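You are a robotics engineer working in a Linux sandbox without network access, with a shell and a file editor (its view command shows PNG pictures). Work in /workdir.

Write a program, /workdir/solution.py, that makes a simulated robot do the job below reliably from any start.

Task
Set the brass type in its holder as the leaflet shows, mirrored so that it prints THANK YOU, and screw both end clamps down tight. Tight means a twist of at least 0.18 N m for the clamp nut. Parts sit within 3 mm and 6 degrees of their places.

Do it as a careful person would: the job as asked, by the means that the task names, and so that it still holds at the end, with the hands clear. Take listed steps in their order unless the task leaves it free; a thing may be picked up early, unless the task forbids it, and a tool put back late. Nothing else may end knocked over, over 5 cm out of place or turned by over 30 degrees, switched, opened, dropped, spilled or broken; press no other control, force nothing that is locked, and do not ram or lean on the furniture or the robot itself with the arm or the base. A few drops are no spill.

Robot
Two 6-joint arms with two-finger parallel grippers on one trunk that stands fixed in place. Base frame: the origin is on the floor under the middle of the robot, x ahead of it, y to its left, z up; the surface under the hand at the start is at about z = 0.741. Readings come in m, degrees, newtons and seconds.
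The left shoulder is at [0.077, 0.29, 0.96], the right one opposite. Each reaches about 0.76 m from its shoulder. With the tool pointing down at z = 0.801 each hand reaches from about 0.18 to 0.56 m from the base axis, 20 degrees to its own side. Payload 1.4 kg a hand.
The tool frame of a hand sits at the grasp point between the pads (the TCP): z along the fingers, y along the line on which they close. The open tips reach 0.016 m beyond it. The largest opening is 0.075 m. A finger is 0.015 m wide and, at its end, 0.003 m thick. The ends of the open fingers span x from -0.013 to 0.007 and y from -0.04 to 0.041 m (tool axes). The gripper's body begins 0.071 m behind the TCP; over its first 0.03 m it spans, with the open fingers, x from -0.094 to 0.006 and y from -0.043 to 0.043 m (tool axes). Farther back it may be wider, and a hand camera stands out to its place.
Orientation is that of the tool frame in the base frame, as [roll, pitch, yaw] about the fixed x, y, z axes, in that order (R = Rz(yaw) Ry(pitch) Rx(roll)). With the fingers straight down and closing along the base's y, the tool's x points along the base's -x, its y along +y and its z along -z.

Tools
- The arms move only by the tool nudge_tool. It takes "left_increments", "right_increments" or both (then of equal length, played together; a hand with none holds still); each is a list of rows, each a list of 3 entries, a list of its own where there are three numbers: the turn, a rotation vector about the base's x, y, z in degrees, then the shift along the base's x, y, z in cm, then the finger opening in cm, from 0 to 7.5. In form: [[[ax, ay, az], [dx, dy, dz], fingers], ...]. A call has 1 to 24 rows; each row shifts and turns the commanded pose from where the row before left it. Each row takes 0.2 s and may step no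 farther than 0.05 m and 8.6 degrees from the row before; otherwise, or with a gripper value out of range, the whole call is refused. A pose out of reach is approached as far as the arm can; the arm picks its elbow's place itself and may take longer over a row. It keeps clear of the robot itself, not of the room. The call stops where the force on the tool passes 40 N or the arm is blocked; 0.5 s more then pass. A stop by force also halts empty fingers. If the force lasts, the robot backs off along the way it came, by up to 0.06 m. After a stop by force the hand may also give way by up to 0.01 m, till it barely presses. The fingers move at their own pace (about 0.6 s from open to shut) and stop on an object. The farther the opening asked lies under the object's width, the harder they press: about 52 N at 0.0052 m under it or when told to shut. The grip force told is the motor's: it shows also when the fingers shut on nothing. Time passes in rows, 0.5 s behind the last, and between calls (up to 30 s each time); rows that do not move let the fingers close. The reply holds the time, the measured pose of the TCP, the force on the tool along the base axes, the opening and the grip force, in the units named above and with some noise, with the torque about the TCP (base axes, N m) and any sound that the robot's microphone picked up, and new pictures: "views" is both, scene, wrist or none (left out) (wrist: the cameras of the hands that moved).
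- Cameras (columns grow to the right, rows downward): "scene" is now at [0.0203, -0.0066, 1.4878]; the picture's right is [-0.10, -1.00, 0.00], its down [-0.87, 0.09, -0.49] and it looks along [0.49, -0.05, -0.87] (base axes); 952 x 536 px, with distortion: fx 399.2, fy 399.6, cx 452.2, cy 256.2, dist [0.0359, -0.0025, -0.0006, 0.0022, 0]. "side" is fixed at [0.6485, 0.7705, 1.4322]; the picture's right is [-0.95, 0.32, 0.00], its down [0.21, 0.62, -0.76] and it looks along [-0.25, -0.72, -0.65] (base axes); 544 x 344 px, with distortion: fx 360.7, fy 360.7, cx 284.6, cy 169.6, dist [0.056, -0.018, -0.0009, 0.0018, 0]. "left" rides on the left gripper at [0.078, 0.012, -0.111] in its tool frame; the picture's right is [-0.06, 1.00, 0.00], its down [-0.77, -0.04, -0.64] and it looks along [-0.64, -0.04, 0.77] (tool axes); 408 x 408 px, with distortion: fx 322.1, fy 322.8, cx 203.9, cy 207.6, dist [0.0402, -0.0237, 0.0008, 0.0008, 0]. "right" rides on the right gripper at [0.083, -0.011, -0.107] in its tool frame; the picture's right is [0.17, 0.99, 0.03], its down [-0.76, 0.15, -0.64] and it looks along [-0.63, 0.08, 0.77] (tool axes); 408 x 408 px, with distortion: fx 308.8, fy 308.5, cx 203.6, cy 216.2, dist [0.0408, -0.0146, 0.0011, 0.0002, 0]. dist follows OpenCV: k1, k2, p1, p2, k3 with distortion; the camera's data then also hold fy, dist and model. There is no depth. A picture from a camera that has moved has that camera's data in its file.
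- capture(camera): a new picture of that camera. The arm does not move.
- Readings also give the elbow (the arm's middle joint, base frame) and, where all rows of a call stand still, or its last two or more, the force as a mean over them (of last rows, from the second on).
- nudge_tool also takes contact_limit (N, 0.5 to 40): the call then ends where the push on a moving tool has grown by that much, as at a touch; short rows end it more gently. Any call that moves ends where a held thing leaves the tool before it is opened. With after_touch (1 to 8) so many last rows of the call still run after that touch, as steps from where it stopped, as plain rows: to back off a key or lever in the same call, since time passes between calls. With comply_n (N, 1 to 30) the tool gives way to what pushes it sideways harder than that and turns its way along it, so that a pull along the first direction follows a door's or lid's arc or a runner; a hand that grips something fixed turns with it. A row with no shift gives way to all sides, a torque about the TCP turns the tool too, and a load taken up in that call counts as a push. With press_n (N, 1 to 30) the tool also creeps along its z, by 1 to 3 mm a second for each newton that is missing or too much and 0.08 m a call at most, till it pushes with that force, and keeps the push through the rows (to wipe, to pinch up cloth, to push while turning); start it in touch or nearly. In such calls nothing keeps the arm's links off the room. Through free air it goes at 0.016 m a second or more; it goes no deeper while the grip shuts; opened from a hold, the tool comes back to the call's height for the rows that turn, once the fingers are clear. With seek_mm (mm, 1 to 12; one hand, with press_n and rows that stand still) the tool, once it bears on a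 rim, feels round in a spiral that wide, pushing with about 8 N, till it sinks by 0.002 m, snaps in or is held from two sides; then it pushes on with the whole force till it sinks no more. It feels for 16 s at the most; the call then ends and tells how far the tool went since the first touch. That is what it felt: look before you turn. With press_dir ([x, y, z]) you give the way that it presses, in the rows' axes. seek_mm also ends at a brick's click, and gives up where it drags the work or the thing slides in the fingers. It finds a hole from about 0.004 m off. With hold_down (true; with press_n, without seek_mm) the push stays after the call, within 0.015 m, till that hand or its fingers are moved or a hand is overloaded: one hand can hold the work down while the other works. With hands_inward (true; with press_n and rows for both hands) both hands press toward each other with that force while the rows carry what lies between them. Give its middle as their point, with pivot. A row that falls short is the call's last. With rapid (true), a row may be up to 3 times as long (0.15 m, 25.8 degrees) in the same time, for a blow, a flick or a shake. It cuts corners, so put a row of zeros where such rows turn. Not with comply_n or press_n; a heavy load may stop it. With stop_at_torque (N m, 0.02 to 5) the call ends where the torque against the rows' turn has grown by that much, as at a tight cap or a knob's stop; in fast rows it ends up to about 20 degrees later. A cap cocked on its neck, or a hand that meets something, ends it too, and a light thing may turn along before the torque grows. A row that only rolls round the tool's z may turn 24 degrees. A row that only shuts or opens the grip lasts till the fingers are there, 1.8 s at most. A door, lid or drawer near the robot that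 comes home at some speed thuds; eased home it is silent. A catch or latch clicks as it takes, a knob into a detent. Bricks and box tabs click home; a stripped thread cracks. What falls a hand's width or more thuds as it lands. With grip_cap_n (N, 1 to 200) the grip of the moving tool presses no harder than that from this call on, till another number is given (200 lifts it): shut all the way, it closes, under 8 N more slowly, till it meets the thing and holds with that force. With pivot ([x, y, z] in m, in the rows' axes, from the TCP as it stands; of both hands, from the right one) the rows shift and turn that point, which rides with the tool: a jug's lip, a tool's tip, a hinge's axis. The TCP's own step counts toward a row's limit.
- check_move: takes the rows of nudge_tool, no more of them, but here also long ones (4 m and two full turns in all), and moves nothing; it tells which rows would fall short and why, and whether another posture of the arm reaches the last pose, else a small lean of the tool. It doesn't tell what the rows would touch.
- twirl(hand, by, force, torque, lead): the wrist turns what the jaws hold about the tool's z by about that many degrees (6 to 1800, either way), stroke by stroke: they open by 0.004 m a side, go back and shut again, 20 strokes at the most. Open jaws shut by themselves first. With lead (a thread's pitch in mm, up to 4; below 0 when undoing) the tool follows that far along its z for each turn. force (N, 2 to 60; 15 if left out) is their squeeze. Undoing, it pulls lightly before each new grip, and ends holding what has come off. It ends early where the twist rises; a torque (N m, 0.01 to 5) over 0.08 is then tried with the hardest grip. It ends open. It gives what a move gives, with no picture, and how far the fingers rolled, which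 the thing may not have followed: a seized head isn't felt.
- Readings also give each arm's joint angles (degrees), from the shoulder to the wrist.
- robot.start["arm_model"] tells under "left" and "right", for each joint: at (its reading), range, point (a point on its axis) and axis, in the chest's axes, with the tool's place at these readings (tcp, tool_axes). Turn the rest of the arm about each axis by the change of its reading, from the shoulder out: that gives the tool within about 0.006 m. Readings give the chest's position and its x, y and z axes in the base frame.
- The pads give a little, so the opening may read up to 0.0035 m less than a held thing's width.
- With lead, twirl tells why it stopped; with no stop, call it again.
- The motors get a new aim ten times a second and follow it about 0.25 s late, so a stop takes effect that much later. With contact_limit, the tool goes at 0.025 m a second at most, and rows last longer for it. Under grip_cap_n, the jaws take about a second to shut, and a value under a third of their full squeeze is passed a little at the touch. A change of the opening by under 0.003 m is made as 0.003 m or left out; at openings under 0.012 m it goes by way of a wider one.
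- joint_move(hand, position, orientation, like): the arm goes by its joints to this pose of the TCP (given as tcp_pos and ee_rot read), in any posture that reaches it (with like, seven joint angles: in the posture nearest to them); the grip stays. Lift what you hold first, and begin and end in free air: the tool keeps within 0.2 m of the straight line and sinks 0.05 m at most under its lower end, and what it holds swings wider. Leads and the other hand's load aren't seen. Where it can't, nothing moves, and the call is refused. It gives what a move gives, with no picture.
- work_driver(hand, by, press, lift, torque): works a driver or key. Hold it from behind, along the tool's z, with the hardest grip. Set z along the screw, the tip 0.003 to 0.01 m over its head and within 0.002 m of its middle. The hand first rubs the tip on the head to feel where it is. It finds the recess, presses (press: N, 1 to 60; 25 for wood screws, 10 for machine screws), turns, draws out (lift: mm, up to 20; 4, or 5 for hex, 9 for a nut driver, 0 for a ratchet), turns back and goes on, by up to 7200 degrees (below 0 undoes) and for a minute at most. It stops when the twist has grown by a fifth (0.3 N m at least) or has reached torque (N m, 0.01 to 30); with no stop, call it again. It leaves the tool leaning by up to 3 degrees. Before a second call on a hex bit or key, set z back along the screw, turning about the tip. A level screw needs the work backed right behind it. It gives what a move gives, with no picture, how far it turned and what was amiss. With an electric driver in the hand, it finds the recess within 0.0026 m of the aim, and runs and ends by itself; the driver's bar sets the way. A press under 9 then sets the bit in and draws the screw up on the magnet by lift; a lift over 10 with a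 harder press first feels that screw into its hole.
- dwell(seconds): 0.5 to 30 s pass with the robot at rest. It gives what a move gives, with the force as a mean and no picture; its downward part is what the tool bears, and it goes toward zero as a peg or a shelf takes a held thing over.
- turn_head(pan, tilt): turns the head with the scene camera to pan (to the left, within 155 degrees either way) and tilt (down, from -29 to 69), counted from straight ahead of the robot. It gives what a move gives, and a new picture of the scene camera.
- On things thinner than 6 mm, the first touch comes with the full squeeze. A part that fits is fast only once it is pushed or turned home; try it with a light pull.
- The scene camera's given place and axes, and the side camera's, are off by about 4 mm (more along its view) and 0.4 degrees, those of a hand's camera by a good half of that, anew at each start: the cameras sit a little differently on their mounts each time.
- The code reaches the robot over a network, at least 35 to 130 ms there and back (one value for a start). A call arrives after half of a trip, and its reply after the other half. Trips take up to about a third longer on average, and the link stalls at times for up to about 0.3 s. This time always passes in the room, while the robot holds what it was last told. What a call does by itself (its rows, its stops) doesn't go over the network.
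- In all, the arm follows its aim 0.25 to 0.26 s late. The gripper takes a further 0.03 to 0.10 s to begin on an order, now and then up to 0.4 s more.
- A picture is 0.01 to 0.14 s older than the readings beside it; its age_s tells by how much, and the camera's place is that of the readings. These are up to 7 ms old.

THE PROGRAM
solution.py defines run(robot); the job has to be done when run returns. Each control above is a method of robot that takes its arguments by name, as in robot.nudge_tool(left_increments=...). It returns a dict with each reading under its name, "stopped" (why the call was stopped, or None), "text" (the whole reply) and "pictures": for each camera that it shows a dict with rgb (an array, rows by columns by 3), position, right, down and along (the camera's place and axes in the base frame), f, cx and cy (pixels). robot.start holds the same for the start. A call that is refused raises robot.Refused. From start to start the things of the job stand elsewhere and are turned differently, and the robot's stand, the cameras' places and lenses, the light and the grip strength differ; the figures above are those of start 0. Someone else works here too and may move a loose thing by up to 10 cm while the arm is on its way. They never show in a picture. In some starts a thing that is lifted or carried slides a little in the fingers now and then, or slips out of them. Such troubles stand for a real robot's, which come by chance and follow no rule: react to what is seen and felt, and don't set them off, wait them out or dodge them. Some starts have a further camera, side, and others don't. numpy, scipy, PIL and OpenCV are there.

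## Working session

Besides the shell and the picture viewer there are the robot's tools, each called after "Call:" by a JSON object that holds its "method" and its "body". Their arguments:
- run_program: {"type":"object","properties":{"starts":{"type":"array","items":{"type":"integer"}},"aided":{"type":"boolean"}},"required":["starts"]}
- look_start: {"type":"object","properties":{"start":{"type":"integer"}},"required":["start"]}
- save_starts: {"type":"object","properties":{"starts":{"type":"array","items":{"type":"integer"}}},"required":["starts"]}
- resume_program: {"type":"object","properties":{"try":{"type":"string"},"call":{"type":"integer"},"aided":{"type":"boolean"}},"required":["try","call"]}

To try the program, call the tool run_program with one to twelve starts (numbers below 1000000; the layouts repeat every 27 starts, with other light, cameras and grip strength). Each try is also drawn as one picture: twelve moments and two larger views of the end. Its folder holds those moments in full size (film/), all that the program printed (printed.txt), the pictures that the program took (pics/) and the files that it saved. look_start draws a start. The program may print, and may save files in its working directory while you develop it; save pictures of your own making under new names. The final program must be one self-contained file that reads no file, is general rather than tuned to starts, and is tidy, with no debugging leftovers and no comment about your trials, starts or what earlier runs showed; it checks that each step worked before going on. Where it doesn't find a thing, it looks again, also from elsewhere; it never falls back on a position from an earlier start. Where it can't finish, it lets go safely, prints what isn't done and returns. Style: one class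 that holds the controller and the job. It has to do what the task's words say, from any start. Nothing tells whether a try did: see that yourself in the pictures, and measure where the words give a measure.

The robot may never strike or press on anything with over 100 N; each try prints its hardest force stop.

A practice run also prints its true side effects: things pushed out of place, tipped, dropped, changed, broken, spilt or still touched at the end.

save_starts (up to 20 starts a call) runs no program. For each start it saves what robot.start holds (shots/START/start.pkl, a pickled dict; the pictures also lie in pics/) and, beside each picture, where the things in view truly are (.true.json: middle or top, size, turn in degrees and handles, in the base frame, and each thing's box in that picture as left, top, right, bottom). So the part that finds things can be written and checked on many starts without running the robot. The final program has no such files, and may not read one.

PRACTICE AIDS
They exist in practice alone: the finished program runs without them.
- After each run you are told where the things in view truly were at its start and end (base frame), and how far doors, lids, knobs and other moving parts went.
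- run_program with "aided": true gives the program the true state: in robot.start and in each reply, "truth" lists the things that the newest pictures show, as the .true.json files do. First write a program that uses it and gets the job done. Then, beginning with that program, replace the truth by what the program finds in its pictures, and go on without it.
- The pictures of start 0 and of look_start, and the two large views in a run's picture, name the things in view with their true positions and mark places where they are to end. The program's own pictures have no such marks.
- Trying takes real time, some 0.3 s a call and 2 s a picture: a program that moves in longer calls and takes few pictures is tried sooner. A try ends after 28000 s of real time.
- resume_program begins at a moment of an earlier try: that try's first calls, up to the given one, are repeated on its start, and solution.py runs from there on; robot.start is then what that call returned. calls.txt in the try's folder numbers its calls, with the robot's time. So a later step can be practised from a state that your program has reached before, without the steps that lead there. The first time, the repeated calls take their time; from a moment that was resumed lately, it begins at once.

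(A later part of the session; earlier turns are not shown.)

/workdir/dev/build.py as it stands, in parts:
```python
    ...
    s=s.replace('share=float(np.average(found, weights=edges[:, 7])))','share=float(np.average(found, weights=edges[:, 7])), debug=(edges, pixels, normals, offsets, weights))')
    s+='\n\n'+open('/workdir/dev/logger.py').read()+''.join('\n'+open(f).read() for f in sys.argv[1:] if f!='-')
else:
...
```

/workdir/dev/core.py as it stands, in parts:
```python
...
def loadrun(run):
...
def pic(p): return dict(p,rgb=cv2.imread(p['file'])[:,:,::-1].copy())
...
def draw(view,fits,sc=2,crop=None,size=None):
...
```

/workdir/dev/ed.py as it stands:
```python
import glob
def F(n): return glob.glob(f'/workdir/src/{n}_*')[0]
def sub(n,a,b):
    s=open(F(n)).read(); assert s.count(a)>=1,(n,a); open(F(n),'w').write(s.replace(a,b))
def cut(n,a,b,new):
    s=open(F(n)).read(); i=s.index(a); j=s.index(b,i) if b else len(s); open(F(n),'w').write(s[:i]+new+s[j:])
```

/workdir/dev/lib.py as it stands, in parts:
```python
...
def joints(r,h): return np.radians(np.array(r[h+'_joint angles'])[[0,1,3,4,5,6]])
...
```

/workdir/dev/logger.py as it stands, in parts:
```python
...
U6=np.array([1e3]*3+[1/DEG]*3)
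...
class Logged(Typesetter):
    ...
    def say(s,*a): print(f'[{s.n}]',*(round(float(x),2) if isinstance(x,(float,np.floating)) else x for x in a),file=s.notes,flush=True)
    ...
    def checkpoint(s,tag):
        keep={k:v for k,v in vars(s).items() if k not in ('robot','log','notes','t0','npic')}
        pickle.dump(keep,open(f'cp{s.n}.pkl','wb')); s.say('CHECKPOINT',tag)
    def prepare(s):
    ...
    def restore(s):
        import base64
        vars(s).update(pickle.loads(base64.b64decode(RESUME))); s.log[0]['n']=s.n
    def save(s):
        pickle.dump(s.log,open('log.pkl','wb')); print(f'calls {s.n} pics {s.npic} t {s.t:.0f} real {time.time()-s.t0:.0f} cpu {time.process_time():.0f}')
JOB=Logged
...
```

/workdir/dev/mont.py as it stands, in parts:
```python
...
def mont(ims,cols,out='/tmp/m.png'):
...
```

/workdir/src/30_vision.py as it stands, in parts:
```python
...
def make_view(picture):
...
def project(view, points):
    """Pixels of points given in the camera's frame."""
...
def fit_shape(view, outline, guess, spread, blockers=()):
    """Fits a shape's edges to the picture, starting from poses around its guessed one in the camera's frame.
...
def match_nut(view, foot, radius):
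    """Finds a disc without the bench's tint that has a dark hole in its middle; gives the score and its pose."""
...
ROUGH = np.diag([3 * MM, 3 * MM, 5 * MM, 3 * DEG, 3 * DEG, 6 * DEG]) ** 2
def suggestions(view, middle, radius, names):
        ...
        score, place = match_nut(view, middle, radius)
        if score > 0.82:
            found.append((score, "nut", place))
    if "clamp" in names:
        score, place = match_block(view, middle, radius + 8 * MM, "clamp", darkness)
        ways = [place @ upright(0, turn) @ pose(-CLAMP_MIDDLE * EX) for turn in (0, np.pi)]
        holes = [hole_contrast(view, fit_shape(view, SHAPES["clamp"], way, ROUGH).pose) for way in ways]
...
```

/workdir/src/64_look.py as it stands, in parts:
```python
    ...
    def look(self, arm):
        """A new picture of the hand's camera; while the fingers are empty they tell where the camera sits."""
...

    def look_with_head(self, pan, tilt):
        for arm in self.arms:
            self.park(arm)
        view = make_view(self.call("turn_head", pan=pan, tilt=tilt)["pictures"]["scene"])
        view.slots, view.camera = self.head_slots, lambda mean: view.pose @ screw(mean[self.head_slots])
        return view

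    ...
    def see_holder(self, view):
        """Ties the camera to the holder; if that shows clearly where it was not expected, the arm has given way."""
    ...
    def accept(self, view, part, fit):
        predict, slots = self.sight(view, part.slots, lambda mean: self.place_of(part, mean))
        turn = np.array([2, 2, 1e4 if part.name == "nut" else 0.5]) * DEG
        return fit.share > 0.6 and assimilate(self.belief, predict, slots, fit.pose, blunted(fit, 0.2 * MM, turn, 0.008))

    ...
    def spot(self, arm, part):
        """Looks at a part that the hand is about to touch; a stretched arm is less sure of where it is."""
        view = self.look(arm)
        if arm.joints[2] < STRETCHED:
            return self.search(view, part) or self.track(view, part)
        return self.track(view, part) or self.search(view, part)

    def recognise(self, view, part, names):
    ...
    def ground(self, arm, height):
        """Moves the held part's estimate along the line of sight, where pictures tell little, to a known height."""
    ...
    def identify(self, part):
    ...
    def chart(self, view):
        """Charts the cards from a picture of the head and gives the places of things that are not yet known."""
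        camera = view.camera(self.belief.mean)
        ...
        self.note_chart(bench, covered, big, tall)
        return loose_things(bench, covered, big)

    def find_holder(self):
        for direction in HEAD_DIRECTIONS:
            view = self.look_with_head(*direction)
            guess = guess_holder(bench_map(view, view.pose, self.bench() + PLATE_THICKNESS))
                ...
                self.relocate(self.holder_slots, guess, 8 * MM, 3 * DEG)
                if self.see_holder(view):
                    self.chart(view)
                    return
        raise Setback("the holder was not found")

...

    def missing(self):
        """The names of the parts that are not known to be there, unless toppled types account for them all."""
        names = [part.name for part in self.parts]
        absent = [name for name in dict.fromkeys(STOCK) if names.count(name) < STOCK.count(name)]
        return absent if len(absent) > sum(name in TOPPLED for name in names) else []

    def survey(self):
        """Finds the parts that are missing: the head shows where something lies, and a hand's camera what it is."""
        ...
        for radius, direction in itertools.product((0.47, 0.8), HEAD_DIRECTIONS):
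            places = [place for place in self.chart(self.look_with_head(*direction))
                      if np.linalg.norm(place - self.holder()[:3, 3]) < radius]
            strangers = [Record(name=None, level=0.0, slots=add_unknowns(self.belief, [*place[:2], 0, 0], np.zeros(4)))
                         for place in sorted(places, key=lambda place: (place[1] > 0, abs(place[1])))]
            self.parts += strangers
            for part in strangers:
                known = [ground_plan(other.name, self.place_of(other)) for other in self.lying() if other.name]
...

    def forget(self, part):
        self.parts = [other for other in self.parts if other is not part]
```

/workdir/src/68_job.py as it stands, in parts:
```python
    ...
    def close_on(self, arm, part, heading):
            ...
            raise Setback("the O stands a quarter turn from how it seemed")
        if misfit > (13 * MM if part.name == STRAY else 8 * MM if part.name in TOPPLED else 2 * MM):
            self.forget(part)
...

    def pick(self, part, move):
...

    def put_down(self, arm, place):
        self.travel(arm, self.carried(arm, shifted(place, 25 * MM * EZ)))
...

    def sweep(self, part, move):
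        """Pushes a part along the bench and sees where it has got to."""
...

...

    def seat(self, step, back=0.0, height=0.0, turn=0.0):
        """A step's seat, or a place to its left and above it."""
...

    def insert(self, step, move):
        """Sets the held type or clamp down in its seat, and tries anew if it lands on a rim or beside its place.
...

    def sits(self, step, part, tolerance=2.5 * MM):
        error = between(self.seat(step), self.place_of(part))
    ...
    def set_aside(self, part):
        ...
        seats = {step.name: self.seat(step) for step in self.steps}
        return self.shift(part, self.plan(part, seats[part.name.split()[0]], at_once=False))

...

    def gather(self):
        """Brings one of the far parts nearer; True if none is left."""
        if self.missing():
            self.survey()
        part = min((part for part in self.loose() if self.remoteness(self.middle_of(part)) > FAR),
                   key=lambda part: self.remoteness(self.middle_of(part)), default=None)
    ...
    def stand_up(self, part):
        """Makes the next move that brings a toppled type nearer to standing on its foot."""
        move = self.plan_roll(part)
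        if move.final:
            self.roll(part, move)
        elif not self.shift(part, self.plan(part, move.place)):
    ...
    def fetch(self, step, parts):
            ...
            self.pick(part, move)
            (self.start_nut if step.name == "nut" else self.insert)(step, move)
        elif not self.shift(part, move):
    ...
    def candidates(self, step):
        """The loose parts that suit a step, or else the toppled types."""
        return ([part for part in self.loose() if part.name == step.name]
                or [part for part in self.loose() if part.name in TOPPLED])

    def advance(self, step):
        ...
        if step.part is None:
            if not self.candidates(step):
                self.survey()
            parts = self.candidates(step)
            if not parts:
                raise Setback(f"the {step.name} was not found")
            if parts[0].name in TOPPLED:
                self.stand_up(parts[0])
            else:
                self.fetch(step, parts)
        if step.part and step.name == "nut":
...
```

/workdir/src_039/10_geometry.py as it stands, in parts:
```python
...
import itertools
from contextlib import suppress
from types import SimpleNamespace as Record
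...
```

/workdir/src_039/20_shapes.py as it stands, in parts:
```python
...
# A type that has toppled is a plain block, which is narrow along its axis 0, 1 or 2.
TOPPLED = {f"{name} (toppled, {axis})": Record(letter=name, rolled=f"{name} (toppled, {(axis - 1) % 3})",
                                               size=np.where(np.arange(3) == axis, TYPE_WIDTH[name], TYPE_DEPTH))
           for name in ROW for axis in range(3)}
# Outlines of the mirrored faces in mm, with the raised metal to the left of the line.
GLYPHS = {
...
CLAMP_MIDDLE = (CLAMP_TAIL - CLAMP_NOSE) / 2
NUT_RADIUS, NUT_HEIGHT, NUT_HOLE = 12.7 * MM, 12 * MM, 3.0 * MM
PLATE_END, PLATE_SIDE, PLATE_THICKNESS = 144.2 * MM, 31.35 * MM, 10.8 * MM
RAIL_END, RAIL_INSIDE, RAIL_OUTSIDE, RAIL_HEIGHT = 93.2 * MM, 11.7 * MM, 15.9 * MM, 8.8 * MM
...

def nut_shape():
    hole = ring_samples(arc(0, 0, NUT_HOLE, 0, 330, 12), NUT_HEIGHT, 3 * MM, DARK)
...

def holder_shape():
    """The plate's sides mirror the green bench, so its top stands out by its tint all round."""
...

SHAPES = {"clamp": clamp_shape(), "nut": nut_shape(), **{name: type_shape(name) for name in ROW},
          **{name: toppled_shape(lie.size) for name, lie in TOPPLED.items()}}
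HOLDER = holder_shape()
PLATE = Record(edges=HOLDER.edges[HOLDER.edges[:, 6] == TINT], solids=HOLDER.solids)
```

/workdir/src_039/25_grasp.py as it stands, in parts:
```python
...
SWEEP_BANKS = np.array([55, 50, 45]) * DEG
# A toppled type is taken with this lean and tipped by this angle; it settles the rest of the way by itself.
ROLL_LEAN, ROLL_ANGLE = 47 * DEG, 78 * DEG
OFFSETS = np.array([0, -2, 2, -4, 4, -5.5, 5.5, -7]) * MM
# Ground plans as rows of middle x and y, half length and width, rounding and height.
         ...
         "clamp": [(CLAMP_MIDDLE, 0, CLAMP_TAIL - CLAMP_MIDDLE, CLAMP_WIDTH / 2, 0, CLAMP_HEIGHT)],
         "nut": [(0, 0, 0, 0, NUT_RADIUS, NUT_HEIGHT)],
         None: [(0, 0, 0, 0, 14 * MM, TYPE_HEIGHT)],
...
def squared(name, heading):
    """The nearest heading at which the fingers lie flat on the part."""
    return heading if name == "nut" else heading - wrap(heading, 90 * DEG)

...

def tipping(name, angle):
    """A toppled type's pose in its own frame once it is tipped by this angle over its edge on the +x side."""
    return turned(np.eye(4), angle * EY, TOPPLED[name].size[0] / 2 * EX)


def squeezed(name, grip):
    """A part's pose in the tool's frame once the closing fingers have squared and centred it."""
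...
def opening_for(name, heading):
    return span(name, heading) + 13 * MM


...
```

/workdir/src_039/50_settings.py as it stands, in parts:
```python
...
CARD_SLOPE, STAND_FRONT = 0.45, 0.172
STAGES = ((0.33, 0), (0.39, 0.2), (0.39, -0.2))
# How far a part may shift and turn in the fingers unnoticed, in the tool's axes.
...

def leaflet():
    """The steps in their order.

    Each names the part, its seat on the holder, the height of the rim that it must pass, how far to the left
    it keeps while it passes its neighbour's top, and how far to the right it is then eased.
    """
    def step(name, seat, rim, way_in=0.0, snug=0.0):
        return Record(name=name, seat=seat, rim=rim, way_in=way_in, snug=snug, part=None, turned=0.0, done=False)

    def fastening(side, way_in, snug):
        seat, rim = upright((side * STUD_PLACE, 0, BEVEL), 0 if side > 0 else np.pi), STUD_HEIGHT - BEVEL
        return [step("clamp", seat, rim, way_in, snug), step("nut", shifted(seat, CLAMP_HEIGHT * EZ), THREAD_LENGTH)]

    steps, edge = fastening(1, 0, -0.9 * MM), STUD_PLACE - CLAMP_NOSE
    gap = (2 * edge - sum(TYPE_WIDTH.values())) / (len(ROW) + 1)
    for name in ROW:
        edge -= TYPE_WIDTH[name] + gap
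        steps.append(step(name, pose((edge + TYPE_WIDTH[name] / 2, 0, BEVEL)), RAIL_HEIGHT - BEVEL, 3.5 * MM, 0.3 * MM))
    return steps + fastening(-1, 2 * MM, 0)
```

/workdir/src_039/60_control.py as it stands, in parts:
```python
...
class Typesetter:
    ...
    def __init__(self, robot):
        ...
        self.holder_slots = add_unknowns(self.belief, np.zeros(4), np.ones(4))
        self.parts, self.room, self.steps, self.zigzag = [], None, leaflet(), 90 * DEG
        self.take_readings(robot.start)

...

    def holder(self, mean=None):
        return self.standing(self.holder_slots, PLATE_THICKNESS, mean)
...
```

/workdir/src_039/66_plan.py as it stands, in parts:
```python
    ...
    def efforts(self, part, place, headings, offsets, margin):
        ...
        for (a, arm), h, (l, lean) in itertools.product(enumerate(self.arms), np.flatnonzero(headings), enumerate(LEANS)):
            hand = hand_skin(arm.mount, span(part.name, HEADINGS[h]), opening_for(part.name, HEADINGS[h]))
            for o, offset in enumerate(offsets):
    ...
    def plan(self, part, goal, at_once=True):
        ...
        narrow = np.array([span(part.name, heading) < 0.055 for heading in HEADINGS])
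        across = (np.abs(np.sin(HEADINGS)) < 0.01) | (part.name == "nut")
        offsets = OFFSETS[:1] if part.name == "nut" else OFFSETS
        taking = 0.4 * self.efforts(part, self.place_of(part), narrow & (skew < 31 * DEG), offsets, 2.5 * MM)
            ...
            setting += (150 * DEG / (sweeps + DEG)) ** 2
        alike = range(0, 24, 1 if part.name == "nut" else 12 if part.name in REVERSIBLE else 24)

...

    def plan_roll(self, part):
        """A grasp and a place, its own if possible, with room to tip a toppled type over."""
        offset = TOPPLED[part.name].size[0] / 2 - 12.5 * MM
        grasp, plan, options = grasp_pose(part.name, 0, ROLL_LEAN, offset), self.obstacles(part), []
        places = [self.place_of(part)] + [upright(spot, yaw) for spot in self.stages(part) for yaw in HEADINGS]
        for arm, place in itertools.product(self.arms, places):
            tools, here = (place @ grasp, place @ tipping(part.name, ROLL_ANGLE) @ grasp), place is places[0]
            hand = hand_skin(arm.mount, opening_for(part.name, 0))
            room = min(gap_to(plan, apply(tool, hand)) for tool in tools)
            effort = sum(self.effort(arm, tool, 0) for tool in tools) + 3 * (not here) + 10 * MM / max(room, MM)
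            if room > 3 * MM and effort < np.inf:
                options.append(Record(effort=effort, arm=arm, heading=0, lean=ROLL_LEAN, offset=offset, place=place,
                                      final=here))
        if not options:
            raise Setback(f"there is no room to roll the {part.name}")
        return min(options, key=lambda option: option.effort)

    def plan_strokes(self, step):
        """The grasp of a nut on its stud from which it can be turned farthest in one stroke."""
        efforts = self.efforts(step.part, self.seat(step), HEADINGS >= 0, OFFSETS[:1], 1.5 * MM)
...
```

View /tmp/m.png

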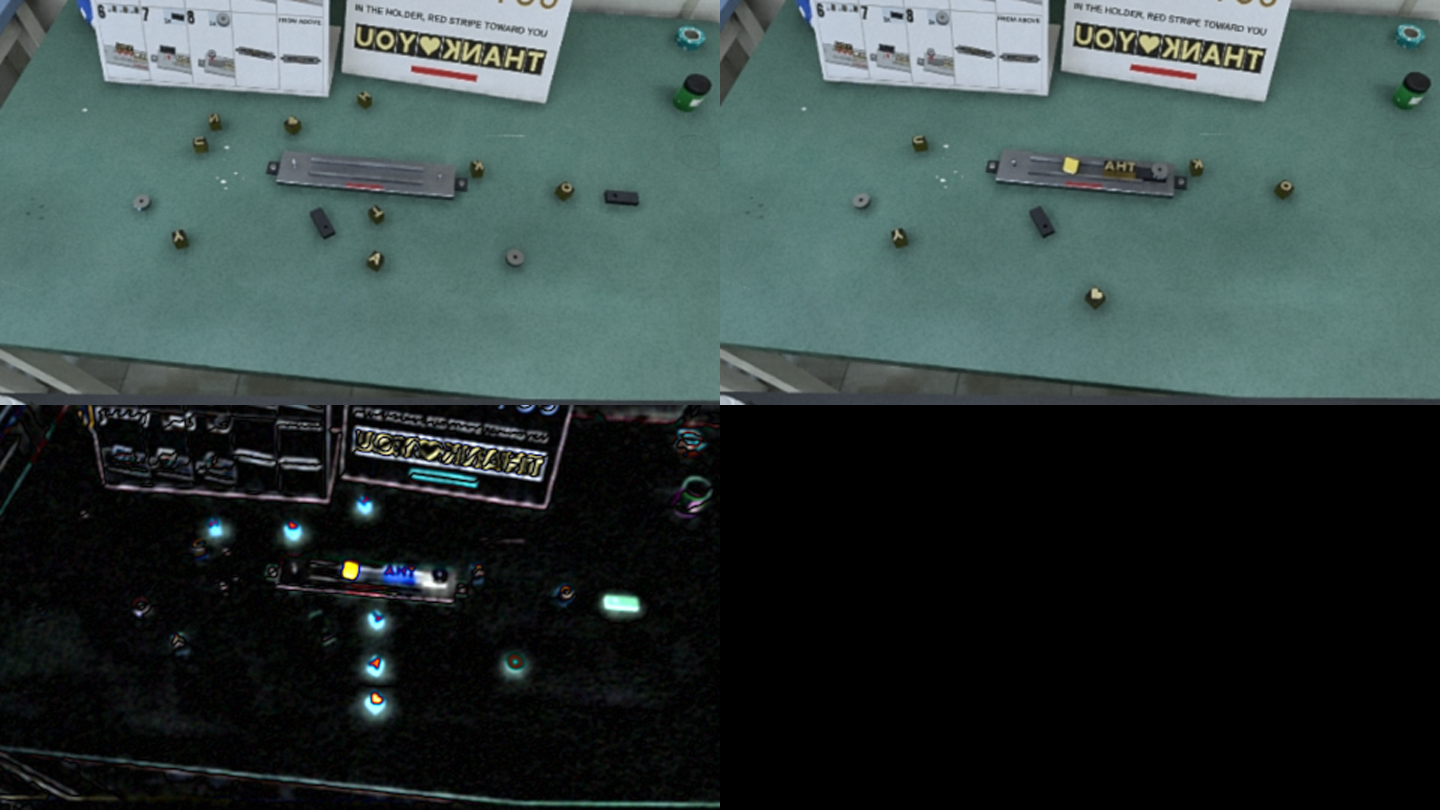

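```bash
cd /workdir/dev; python3 - <<'EOF'
from ed import *
cut(20,'''TOPPLED = {''','''# Outlines of the mirrored''','''TOPPLED = {f"{name} (toppled, {axis})": Record(rolled=f"{name} (toppled, {(axis - 1) % 3})",
                                               size=np.roll([TYPE_WIDTH[name], TYPE_DEPTH, TYPE_DEPTH], axis))
           for name in ROW for axis in range(3)}
UPTURNED, STRAY = "nut (upturned)", "fallen part"
ROUND = ("nut", UPTURNED, STRAY)
''')
sub(20,'''NUT_RADIUS, NUT_HEIGHT, NUT_HOLE = 12.7 * MM, 12 * MM, 3.0 * MM
''','''NUT_RADIUS, NUT_HEIGHT, NUT_HOLE, NUT_RIM, NUT_COLLAR = 12.7 * MM, 12 * MM, 3.0 * MM, 9 * MM, 7.8 * MM
NUT_BOX = corners((-NUT_RADIUS, NUT_RADIUS), (-NUT_RADIUS, NUT_RADIUS), (0, NUT_HEIGHT))
''')
cut(20,'''def nut_shape():''','''def holder_shape''','''def nut_shape(*tiers):
    """A nut from the radius, the lower and the upper level of each of its discs that show."""
    hole = ring_samples(arc(0, 0, NUT_HOLE, 0, 330, 12), NUT_HEIGHT, 3 * MM, DARK)
    return shape([block(arc(0, 0, radius, 0, 350, 36), low, high, 3 * MM, sides=0, foot=0)
                  for radius, low, high in tiers], [hole], NUT_BOX)


''')
cut(20,'''SHAPES = {''','''HOLDER = ''','''def kind_of(name):
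    """What a part is, however it lies."""
    return name.split(" (")[0]


SHAPES = {**{name: type_shape(name) for name in ROW},
          **{name: toppled_shape(lie.size) for name, lie in TOPPLED.items()},
          "clamp": clamp_shape(),
          "nut": nut_shape((NUT_RADIUS, 0, NUT_HEIGHT)),
          UPTURNED: nut_shape((NUT_RADIUS, 0, NUT_RIM), (NUT_COLLAR, NUT_RIM, NUT_HEIGHT)),
          STRAY: Record(edges=np.zeros((0, 8)), solids=[solid(NUT_BOX)], box=NUT_BOX)}
''')
sub(25,'''         "nut": [(0, 0, 0, 0, NUT_RADIUS, NUT_HEIGHT)],''','''         **{name: [(0, 0, 0, 0, NUT_RADIUS, NUT_HEIGHT)] for name in ROUND},''')
sub(25,'''if name == "nut" else''','''if name in ROUND else''')
sub(25,'''    return span(name, heading) + 13 * MM
''','''    return span(name, heading) + LEEWAY * (2 if name == STRAY else 1)
''')
sub(25,'''OFFSETS = np''','''LEEWAY = 13 * MM
OFFSETS = np''')
sub(25,'''# A toppled type is taken with this lean and tipped by this angle; it settles the rest of the way by itself.
ROLL_LEAN, ROLL_ANGLE = 47 * DEG, 78 * DEG''','''# A part to be rolled is taken with this lean, so far behind its front, and tipped till it settles by itself.
ROLL_LEAN, ROLL_INSET, ROLL_ANGLE = 47 * DEG, 12.5 * MM, 78 * DEG''')
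cut(25,'''def tipping(''','''def squeezed''','''def tipping(name, angle):
    """A part's pose in its own frame once it is tipped by this angle over its edge on the +x side."""
    return turned(np.eye(4), angle * EY, SHAPES[name].box[-1, 0] * EX)


''')
sub(30,'''        if score > 0.82:
            found.append((score, "nut", place))''','''        if score > 0.82:
            found.append((score, "nut", place))
    if UPTURNED in names:
        score, place = match_nut(view, middle, radius)
        found.append((score, UPTURNED, place))''')
open(F(35),'a').write('''

def new_thing(bench, earlier, covered):
    """The place of the plainest unknown thing that an earlier map does not show, or None."""
    now, then = (np.log(cv2.GaussianBlur(each.image, None, 1).clip(0) + 8) for each in (bench, earlier))
    changed = np.ptp(now - then, axis=2) + 0.3 * np.abs(now - then).mean(2) > 0.25
    changed &= (bench.odd > 0.5) & (cv2.dilate(covered, disc(3 * MM)) == 0)
    density = cv2.GaussianBlur(changed.astype(np.float32), None, 10 * MM / MAP_STEP)
    return bench.points[np.unravel_index(density.argmax(), density.shape)] if density.max() > 0.25 else None
''')
sub(60,'''        self.parts, self.room, self.steps, self.zigzag = [], None, leaflet(), 90 * DEG
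''','''        self.parts, self.steps, self.zigzag = [], leaflet(), 90 * DEG
        self.first_view = self.room = None
''')
sub(60,'''    def holder(self, mean=None):''','''    def add_part(self, name, point, level=0.0):
        self.parts.append(Record(name=name, level=level, slots=add_unknowns(self.belief, [*point[:2], 0, 0], [0] * 4)))
        return self.parts[-1]

    def forget(self, part):
        self.parts = [other for other in self.parts if other is not part]

    def holder(self, mean=None):''')
cut(64,'''
    def forget(self, part):''',None,'')
sub(64,'''            strangers = [Record(name=None, level=0.0, slots=add_unknowns(self.belief, [*place[:2], 0, 0], np.zeros(4)))
                         for place in sorted(places, key=lambda place: (place[1] > 0, abs(place[1])))]
            self.parts += strangers
''','''            places.sort(key=lambda place: (place[1] > 0, abs(place[1])))
            strangers = [self.add_part(None, place) for place in places]
''')
sub(64,'''[place for place in self.chart(self.look_with_head(*direction))
''','''[place for place in loose_things(*self.chart(self.look_with_head(direction)))
''')
sub(64,'''        return loose_things(bench, covered, big)''','''        return bench, covered, big''')
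sub(64,'''"""Charts the cards from a picture of the head and gives the places of things that are not yet known."""''','''"""A map of the bench from a picture of the head, with the cells that known things and big things cover."""''')
sub(64,'''def look_with_head(self, pan, tilt):''','''def look_with_head(self, direction):''')
sub(64,'''pan=pan, tilt=tilt)["pictures"]["scene"])
''','''pan=direction[0], tilt=direction[1])["pictures"]["scene"])
        view.direction = direction
''')
sub(64,'''self.look_with_head(*direction)''','''self.look_with_head(direction)''')
sub(64,'''                if self.see_holder(view):
                    self.chart(view)''','''                if self.see_holder(view):
                    self.first_view = view
                    self.chart(view)''')
sub(64,'''1e4 if part.name == "nut" else''','''1e4 if part.name in ROUND else''')
sub(64,'''        view = self.look(arm)
        if arm.joints[2] < STRETCHED:''','''        view = self.look(arm)
        if part.name == STRAY:
            self.see_holder(view)
            return True
        if arm.joints[2] < STRETCHED:''')
sub(66,'''hand = hand_skin(arm.mount, span(part.name, HEADINGS[h]), opening_for(part.name, HEADINGS[h]))''','''shut, wide = span(part.name, HEADINGS[h]), opening_for(part.name, HEADINGS[h])
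            hand = hand_skin(arm.mount, *np.arange(shut, wide + MM, LEEWAY))''')
sub(66,'''| (part.name == "nut")''','''| (part.name in ROUND)''')
sub(66,'''OFFSETS[:1] if part.name == "nut" else''','''OFFSETS[:1] if part.name in ROUND else''')
sub(66,'''1 if part.name == "nut" else 12''','''1 if part.name in ROUND else 12''')
cut(66,'''    def plan_roll(''','''    def plan_strokes''','''    def plan_roll(self, part):
        """A grasp and a place, its own if possible, with room to tip a part over."""
        offset, own = SHAPES[part.name].box[-1, 0] - ROLL_INSET, self.place_of(part)
        grasp, plan, options = grasp_pose(part.name, 0, ROLL_LEAN, offset), self.obstacles(part), []
        places = [(own, heading) for heading in HEADINGS[:None if part.name in ROUND else 1]]
        places += [(upright(spot, yaw), 0) for spot in self.stages(part) for yaw in HEADINGS]
        for arm, (place, heading) in itertools.product(self.arms, places):
            tools = [place @ upright(0, heading) @ tipping(part.name, angle) @ grasp for angle in (0, ROLL_ANGLE)]
            hand = hand_skin(arm.mount, opening_for(part.name, 0))
            room = min(gap_to(plan, apply(tool, hand)) for tool in tools)
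            effort = sum(self.effort(arm, tool, 0) for tool in tools) + 3 * (place is not own) + 10 * MM / max(room, MM)
            if room > 3 * MM and effort < np.inf:
                options.append(Record(effort=effort, arm=arm, heading=heading, lean=ROLL_LEAN, offset=offset,
                                      place=place, final=place is own))
        if not options:
            raise Setback(f"there is no room to roll the {part.name}")
        return min(options, key=lambda option: option.effort)

''')
sub(68,'''13 * MM if part.name == STRAY''','''16 * MM if part.name == STRAY''')
cut(68,'''    def put_down(self, arm, place):''','''    def sweep(''','''    def set_down(self, arm, place, doubt=2 * MM):
        """Carries the held part to a place on the bench and feels its way down the last bit."""
        self.travel(arm, self.carried(arm, shifted(place, 25 * MM * EZ)))
        self.check_approach(arm)
        self.glide(arm, self.carried(arm, shifted(place, doubt * EZ)), 0.15)
        self.touch_down(arm, place)

    def put_down(self, arm, place):
        self.set_down(arm, place, 14 * MM if arm.held.name == STRAY else 2 * MM)
        self.let_go(arm, 0.0)

''')
sub(68,'''    def seat(self, step, back''','''    def turn_over(self, nut, move):
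        """Tips an upturned nut on to its rim and then, without letting it roll out of the fingers, on to its collar."""
        arm = move.arm
        self.pick(nut, move)
        place = self.place_of(nut) @ upright(0, move.heading)
        self.set_down(arm, place @ tipping("nut", ROLL_ANGLE))
        self.open_up(arm)
        tool = place @ grasp_pose("nut", 0, ROLL_LEAN, NUT_RADIUS + NUT_HEIGHT - ROLL_INSET)
        self.glide(arm, shifted(self.tool(arm), 8 * MM * EZ))
        self.glide(arm, shifted(tool, 8 * MM * EZ))
        self.lower(arm, tool)
        self.close_on(arm, nut, 0)
        on_rim, flat = (place @ tipping("nut", angle - 90 * DEG) @ pose(2 * NUT_RADIUS * EX) for angle in (0, ROLL_ANGLE))
        nut.name, arm.held = "nut", nut
        arm.grip = inverse(self.tool(arm)) @ on_rim @ pose(-NUT_HEIGHT * EZ)
        arm.looks = np.array([arm.mount @ arm.grip])
        self.put_down(arm, flat)
        self.identify(nut)

    def seat(self, step, back''')
sub(68,'''        if move.final:
            self.roll(part, move)''','''        if move.final:
            (self.turn_over if part.name == UPTURNED else self.roll)(part, move)''')
sub(68,'''brings a toppled type nearer to standing on its foot''','''brings a part that has fallen over nearer to standing on its foot''')
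sub(68,'''seats[part.name.split()[0]]''','''seats[kind_of(part.name)]''')
sub(68,'''    def gather(self):''','''    def rescue(self):
        """Takes a part that has fallen where it cannot be recognised to a free spot; False if none is seen."""
        view, first = self.look_with_head(self.first_view.direction), self.first_view
        (bench, covered, big), eye = self.chart(view), view.pose[:3, 3]
        point = new_thing(bench, bench_map(first, first.camera(self.belief.mean), bench.points[0, 0, 2]), covered | big)
        self.say("RESCUE", point)
        for level in () if point is None else LEDGES:
            depth = (self.bench() + level + 7 * MM - eye[2]) / (point - eye)[2]
            part = self.add_part(STRAY, eye + depth * (point - eye), level)
            self.forget(part)
            move = self.plan(part, self.place_of(part), at_once=False)
            if move:
                self.pick(part, move)
                on_edge = move.arm.width < 14 * MM
                self.put_down(move.arm, move.place @ pose(0, rotation(on_edge * 35 * DEG * rotation(move.heading * EZ) @ EX)))
                return True
        return False

    def take_stock(self):
        """Looks for the parts that are missing."""
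        if self.missing():
            self.survey()
        if self.missing() and self.rescue():
            self.survey()

    def gather(self):''')
sub(68,'''none is left."""
        if self.missing():
            self.survey()
''','''none is left."""
        self.take_stock()
''')
sub(68,'''            if not self.candidates(step):
                self.survey()
''','''            self.take_stock()
''')
sub(68,'''or else the toppled types."""''','''or else those that have fallen over."""''')
sub(68,'''if part.name in TOPPLED])''','''if part.name not in STOCK])''')
sub(68,'''            if parts[0].name in TOPPLED:
                self.stand_up(parts[0])
            else:
                self.fetch(step, parts)''','''            if parts[0].name == step.name:
                self.fetch(step, parts)
            else:
                self.stand_up(parts[0])''')
cut(64,'''    def missing(self):''','''    def survey''','''    def missing(self):
        """The names of the parts that are not known to be there, unless those that have fallen over make up for them."""
        names = [part.name for part in self.parts if part.name]
        absent = list((Counter(STOCK) - Counter(names)).elements())
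        return absent if len(absent) > sum(name not in STOCK for name in names) else []

''')
sub(10,'''from contextlib''','''from collections import Counter
from contextlib''')
sub(50,'''STAGES = ''','''# The levels above the bench on which a fallen part may lie.
LEDGES = (0, PLATE_THICKNESS + BEVEL, PLATE_THICKNESS + RAIL_HEIGHT, PLATE_THICKNESS + BEVEL + TYPE_HEIGHT)
# How far to the left a type and a clamp come down after each time that they have landed on something.
TYPE_RETRIES = np.array([0, 0, 1, 2, 3, 3, 3, 3, 3, 3]) * MM
CLAMP_RETRIES = np.array([0, 0, 1.2, -1.2, 0, 2.4, -2.4, 0, 1.2, -1.2]) * MM
STAGES = ''')
cut(68,'''    def insert(self, step, move):''','''    def sits(''','''    def leave_seated(self, arm, step):
        part = arm.held
        if self.let_go(arm, PLATE_THICKNESS + BEVEL) and self.sits(step, part):
            step.part = part

    def set_type(self, step, move):
        """Sets the held type down between the rails, and lifts it a little anew till it is close to its neighbour."""
        arm, inside, grounded, misses = move.arm, False, False, 0
        for attempt in range(len(TYPE_RETRIES)):
            back = 0.0 if inside else TYPE_RETRIES[misses]
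            if inside:
                hop = [self.seat(step, -SNUG, height, move.turn) for height in (7 * MM, 5 * MM)]
                self.follow(arm, [self.carried(arm, place) for place in hop], 0.1)
            else:
                self.come_over(arm, step, move.turn, back)
            inside = self.touch_down(arm, self.seat(step, back - SNUG, 0, move.turn))[2] < 3 * MM
            if not inside:
                misses += 1
                continue
            self.ease(arm)
            self.check_approach(arm)
            self.say("  eased", self.offset(arm, self.seat(step)) * U6)
            if not grounded or self.offset(arm, self.seat(step))[2] < 0:
                self.ground(arm, self.seat(step)[2, 3])
                grounded = True
            self.say("  grounded", self.offset(arm, self.seat(step)) * U6)
            if abs(self.offset(arm, self.seat(step, -SNUG))[0]) < (1.2 + 0.15 * attempt) * MM:
                return self.leave_seated(arm, step)
        raise Setback(f"the {step.name} did not go into its seat")

    def set_clamp(self, step, move):
        """Slips the held clamp over its stud; a landing on the stud's top tells better where the clamp is."""
        arm = move.arm
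        for back in CLAMP_RETRIES:
            self.come_over(arm, step, move.turn, back)
            height = self.touch_down(arm, self.seat(step, back, 0, move.turn))[2]
            if height < 3 * MM:
                self.ground(arm, self.seat(step)[2, 3])
                return self.leave_seated(arm, step)
            if step.rim - 5 * MM < height < step.rim - 0.5 * MM:
                self.ground(arm, self.seat(step)[2, 3] + step.rim - 0.5 * MM)
        raise Setback("the clamp did not go on to its stud")

''')
sub(68,'''            (self.start_nut if step.name == "nut" else self.insert)(step, move)''','''            {"nut": self.start_nut, "clamp": self.set_clamp}.get(step.name, self.set_type)(step, move)''')
EOF
python3 check.py 039 | cut -c1-260;  python3 check.py 034 | cut -c1-260
```

```text
039_start147 studs 239.0 nutyaw 35 105 cl(-0.9,0.9,0) T(-0.4,-0.3,0) H(0.2,0.3,0) A(0.1,0.6,0) N(-0.6,0.8,0) K(-1.2,0.2,-1) he(-1.1,0.4,-1) Y(-0.4,0.7,-1) O(-0.7,-0.1,-1) U(-0.4,0.3,-1) cl(0.3,-1.0,0)
039_start33 studs 239.0 nutyaw 26 98 cl(0.3,0.2,1) T(-0.2,0.2,1) H(0.5,0.3,1) A(0.5,0.3,1) N(0.9,0.4,1) K(1.3,-0.5,1) he(1.5,-0.4,-0) Y(1.3,0.6,1) O(1.0,-0.3,1) U(0.4,-0.2,1) cl(-0.7,0.0,-0)
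039_start35 studs 239.1 nutyaw -107 164 cl(-0.7,0.8,0) T(-1.2,0.8,0) H(-0.5,0.4,0) A(-0.5,1.0,-1) N(-0.2,0.5,-1) K(0.3,0.1,-1) he(0.5,0.6,0) Y(1.3,0.1,0) O(-0.0,0.6,-1) U(-0.6,0.2,-1) cl(0.3,-0.2,0)
039_start39 studs 479.4 nutyaw 53 -173 cl(-69.2,-73.3,-67) T(120.6,8.6,-11) H(120.6,12.3,-11) A(120.9,16.1,-11) N(79.2,28.1,66) K(301.3,14.6,4) he(132.2,-198.6,-51) Y(-136.1,-75.2,-165) O(492.1,-41.0,30) U(-81.7,106.0,-84) cl(-170.1,73.3,113)
039_start47 studs 99.0 nutyaw 174 -65 cl(-69.8,-0.9,73) T(-37.8,-44.3,73) H(-26.5,-59.4,73) A(-13.7,-76.7,73) N(-0.6,-94.0,73) K(10.8,-111.0,72) he(24.7,-128.3,72) Y(38.4,-147.5,72) O(259.5,-228.7,-86) U(299.1,104.9,118) cl(-52.0,84.6,-140)
039_start53 studs 239.5 nutyaw -180 90 cl(-0.5,-0.1,0) T(-0.1,0.1,0) H(-0.4,0.2,0) A(0.5,-0.6,0) N(0.9,-0.4,0) K(1.3,-0.3,0) he(1.5,-0.0,0) Y(2.2,0.2,0) O(1.9,-0.5,0) U(1.3,-0.2,0) cl(-0.5,-0.3,-1)
039_start54 studs 239.0 nutyaw 115 165 cl(-0.7,-0.2,-1) T(-0.2,-0.4,-1) H(-0.5,-0.5,-1) A(0.5,0.3,-1) N(0.8,0.2,-1) K(1.3,0.0,-1) he(1.6,-0.1,-1) Y(1.3,-0.3,-1) O(1.0,0.6,-1) U(1.4,0.4,0) cl(0.3,-0.2,-1)
039_start55 studs 228.3 nutyaw -87 13 cl(-5.9,-0.4,158) T(83.4,-17.1,158) H(115.0,-23.3,-22) A(149.8,-30.0,158) N(184.0,-36.5,-22) K(217.4,-43.0,159) he(254.4,-50.0,159) Y(292.6,-58.2,158) O(368.7,-240.2,31) U(360.9,-140.5,84) cl(-233.4,0.4,-22)
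039_start56 studs 267.1 nutyaw 139 -51 cl(14.4,-0.3,152) T(101.3,-22.0,152) H(132.2,-29.5,-28) A(166.1,-37.9,152) N(200.4,-46.3,-28) K(119.8,101.8,93) he(127.3,-71.9,-65) Y(391.9,-28.5,134) O(401.8,53.1,17) U(129.8,-121.2,-82) cl(-253.7,0.3,-28)
039_start57 studs 239.5 nutyaw -10 93 cl(-0.5,0.6,1) T(-0.3,0.2,1) H(0.3,0.0,1) A(0.3,0.1,1) N(0.5,0.1,1) K(0.9,0.0,1) he(-0.1,-0.7,-0) Y(-0.5,-0.4,-0) O(0.1,-0.4,1) U(0.5,-0.3,1) cl(0.5,0.3,-0)
039_start58 studs 239.3 nutyaw -122 -180 cl(0.4,0.6,0) T(0.9,0.3,0) H(1.5,0.1,0) A(1.5,-0.0,0) N(1.9,-0.1,0) K(0.3,-0.2,-1) he(0.5,-0.2,0) Y(0.2,-0.2,-1) O(-0.0,0.7,-1) U(0.4,0.6,0) cl(0.4,-0.4,0)
039_start68 studs 239.2 nutyaw 67 14 cl(-0.6,-0.7,-1) T(-0.2,0.1,-1) H(0.5,0.4,-1) A(0.5,-0.3,-1) N(0.8,0.9,-1) K(1.3,0.2,0) he(1.5,0.4,0) Y(1.2,0.6,0) O(0.9,0.8,0) U(0.3,1.0,0) cl(0.4,-0.4,0)
034_start29 studs 240.0 nutyaw 100 77 cl(-0.2,-1.0,0) T(0.3,-0.2,0) H(-0.0,-0.3,0) A(1.0,0.7,0) N(1.4,-0.4,0) K(1.8,0.5,0) he(2.1,-0.6,0) Y(1.8,0.4,0) O(1.5,0.3,-1) U(0.9,0.2,0) cl(0.8,-0.2,-1)
034_start35 studs 273.1 nutyaw 69 68 cl(16.5,-0.7,174) T(143.5,-225.3,-39) H(134.7,-98.5,89) A(508.8,-37.8,-71) N(196.6,-149.0,-81) K(168.5,97.2,25) he(85.4,-87.2,-57) Y(356.9,95.5,33) O(475.4,-64.3,15) U(577.7,50.5,9) cl(-255.8,0.7,-6)
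034_start36 studs 239.3 nutyaw -91 71 cl(-0.6,-0.4,-0) T(-0.4,0.2,-0) H(0.2,0.5,-0) A(0.3,-0.4,-0) N(0.5,-0.3,-0) K(0.9,-0.1,-0) he(2.0,0.0,-0) Y(1.6,-0.1,-0) O(0.2,-0.2,-0) U(0.6,-0.1,-0) cl(-0.7,0.6,-0)
034_start37 studs 239.3 nutyaw -168 135 cl(-0.6,0.4,0) T(-0.3,0.8,0) H(-0.8,-0.4,0) A(0.3,0.4,0) N(0.5,0.3,0) K(0.9,0.1,0) he(1.0,0.1,0) Y(-0.5,-0.7,0) O(0.1,-0.8,0) U(0.6,0.1,0) cl(0.3,-0.7,0)
034_start40 studs 239.7 nutyaw 119 28 cl(0.5,0.2,0) T(0.9,0.6,-1) H(0.6,0.3,-1) A(0.6,-0.0,-1) N(0.9,0.6,-1) K(1.3,0.3,0) he(1.5,-0.1,0) Y(1.2,0.4,0) O(0.9,-0.0,0) U(0.2,0.5,0) cl(0.5,0.2,0)
034_start41 studs 250.1 nutyaw 105 -79 cl(5.0,-0.4,-176) T(96.2,3.8,-175) H(129.9,5.0,5) A(164.9,6.1,-175) N(201.1,8.4,5) K(235.6,9.6,-175) he(273.8,11.1,-176) Y(313.5,12.6,-176) O(352.0,15.2,4) U(388.4,16.5,-175) cl(-244.3,0.4,4)
034_start42 studs 239.5 nutyaw 171 87 cl(0.5,-0.2,0) T(0.9,0.0,0) H(0.6,0.2,0) A(1.6,0.3,0) N(-0.1,-0.4,-1) K(0.3,-0.2,-1) he(0.5,0.0,-1) Y(1.2,0.3,-1) O(0.9,-0.4,-1) U(0.3,-0.1,-1) cl(0.5,-0.2,0)
034_start43 studs 239.1 nutyaw -13 34 cl(0.3,-0.4,-0) T(0.8,-0.3,-0) H(0.5,0.2,-0) A(1.5,-0.3,-0) N(1.9,0.2,-0) K(2.4,-0.3,-0) he(1.5,0.1,-0) Y(2.3,-0.5,-0) O(1.0,-0.1,-0) U(-0.6,-0.7,-0) cl(0.3,0.6,-0)
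034_start44 studs 240.0 nutyaw -125 -16 cl(0.7,1.0,0) T(0.2,1.0,0) H(0.9,0.0,0) A(1.0,0.0,0) N(0.3,1.0,1) K(-0.1,0.0,0) he(1.0,0.0,0) Y(0.8,0.0,0) O(1.5,0.0,0) U(1.0,0.0,0) cl(-0.3,0.0,0)
034_start45 studs 239.1 nutyaw -47 145 cl(0.3,0.8,0) T(0.8,-0.1,-1) H(0.5,0.4,0) A(1.5,0.0,0) N(1.8,0.6,0) K(2.3,0.1,0) he(2.5,0.7,0) Y(2.3,0.2,-2) O(-0.0,-0.4,-1) U(0.4,0.2,-1) cl(-0.7,-0.2,0)
034_start46 studs 239.1 nutyaw 166 60 cl(-0.7,-0.5,0) T(-0.2,-0.5,0) H(-0.5,0.1,0) A(0.5,-0.3,0) N(0.8,-0.7,0) K(1.3,-0.2,0) he(1.5,-0.5,0) Y(1.3,0.2,0) O(1.0,-0.2,0) U(0.4,0.4,0) cl(-0.7,-0.5,0)
034_start48 studs 239.0 nutyaw 102 -139 cl(0.3,0.0,0) T(0.7,0.0,0) H(0.5,0.0,0) A(0.5,0.0,0) N(-0.1,0.0,-1) K(0.3,0.0,-1) he(0.6,0.0,0) Y(-0.7,0.0,0) O(0.0,1.0,0) U(0.4,1.0,-1) cl(-0.8,-1.2,-1)
```

```bash
cd /workdir/dev; python3 - <<'EOF'
from ed import *
cut(50,'''def leaflet():''',None,'''def leaflet():
    """The steps in their order.

    Each names the part, its seat on the holder, the height of the rim that it must pass and how far to the left
    it keeps while it passes its neighbour's top.
    """
    def step(name, seat, rim, way_in=0.0):
        return Record(name=name, seat=seat, rim=rim, way_in=way_in, part=None, turned=0.0, done=False)

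    def fastening(side, way_in):
        seat, rim = upright((side * STUD_PLACE, 0, BEVEL), 0 if side > 0 else np.pi), STUD_HEIGHT - BEVEL
        return [step("clamp", seat, rim, way_in), step("nut", shifted(seat, CLAMP_HEIGHT * EZ), THREAD_LENGTH)]

    steps, edge = fastening(1, 0), STUD_PLACE - CLAMP_NOSE
    gap = (2 * edge - sum(TYPE_WIDTH.values())) / (len(ROW) + 1)
    for name in ROW:
        edge -= TYPE_WIDTH[name] + gap
        steps.append(step(name, pose((edge + TYPE_WIDTH[name] / 2, 0, BEVEL)), RAIL_HEIGHT - BEVEL, 3.5 * MM))
    return steps + fastening(-1, 2 * MM)
''')
sub(68,'self.seat(step, -SNUG, height','self.seat(step, 0, height')
sub(68,'back - SNUG','back')
sub(68,'self.seat(step, -SNUG)','self.seat(step)')
s=open('logger.py').read()
s=s.replace("""        pickle.dump(keep,""","""        if s.first_view: keep['first_view']=Record(**{**vars(s.first_view),'camera':None,'image':cv2.imencode('.jpg',s.first_view.image.astype(np.uint8))[1]})
        pickle.dump(keep,""").replace("s.log[0]['n']=s.n\n","s.log[0]['n']=s.n\n        v=s.first_view; v.image=cv2.imdecode(v.image,1).astype(np.float32); v.camera=lambda mean: v.pose@screw(mean[s.head_slots])\n")
open('logger.py','w').write(s)
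EOF
cat > t_up.py <<'EOF'
from core import *
L={e['n']:e for e in loadrun('038_start33')}; ims=[]
for n,xy in ((77,(.682,-.054)),(79,(.682,-.054)),(81,(.682,-.054)),(26,(.697,-.097)),(30,(.501,-.135))):
    e=L[n]; (h,p),=e['r']['pictures'].items(); v=make_view(pic(p)); m=[k['mount'][h] for k in L.values() if 'mount' in k][-1]; cam=e['tool'][h]@inverse(m); v.blockers=hand_solids(m,.05)
    s,pl=match_nut(v,inverse(cam)@pose([*xy,.735]),.016)
    for name in ('nut',UPTURNED):
        f=fit_shape(v,SHAPES[name],pl,ROUGH); print(n,name,round(s,2),round(f.share,2),(cam@f.pose)[:3,3]); ims.append(draw(v,[f],4,np.r_[project(v,apply(f.pose,.006*EZ)),30],200))
mont(ims,6)
EOF
python3 t_up.py
```

```text
77 nut 0.75 0.85 [ 0.685  -0.0542  0.731 ]
77 nut (upturned) 0.75 0.95 [ 0.6847 -0.0543  0.7342]
79 nut 0.71 0.75 [ 0.6845 -0.0528  0.731 ]
79 nut (upturned) 0.71 0.94 [ 0.685  -0.0521  0.7335]
81 nut 0.72 0.9 [ 0.6829 -0.0538  0.7303]
81 nut (upturned) 0.72 0.95 [ 0.6823 -0.0538  0.7336]
26 nut 0.9 1.0 [ 0.696  -0.0957  0.7327]
26 nut (upturned) 0.9 0.65 [ 0.6957 -0.0958  0.7359]
30 nut 0.9 1.0 [ 0.4991 -0.1357  0.7337]
30 nut (upturned) 0.9 0.51 [ 0.4998 -0.1354  0.7352]
```

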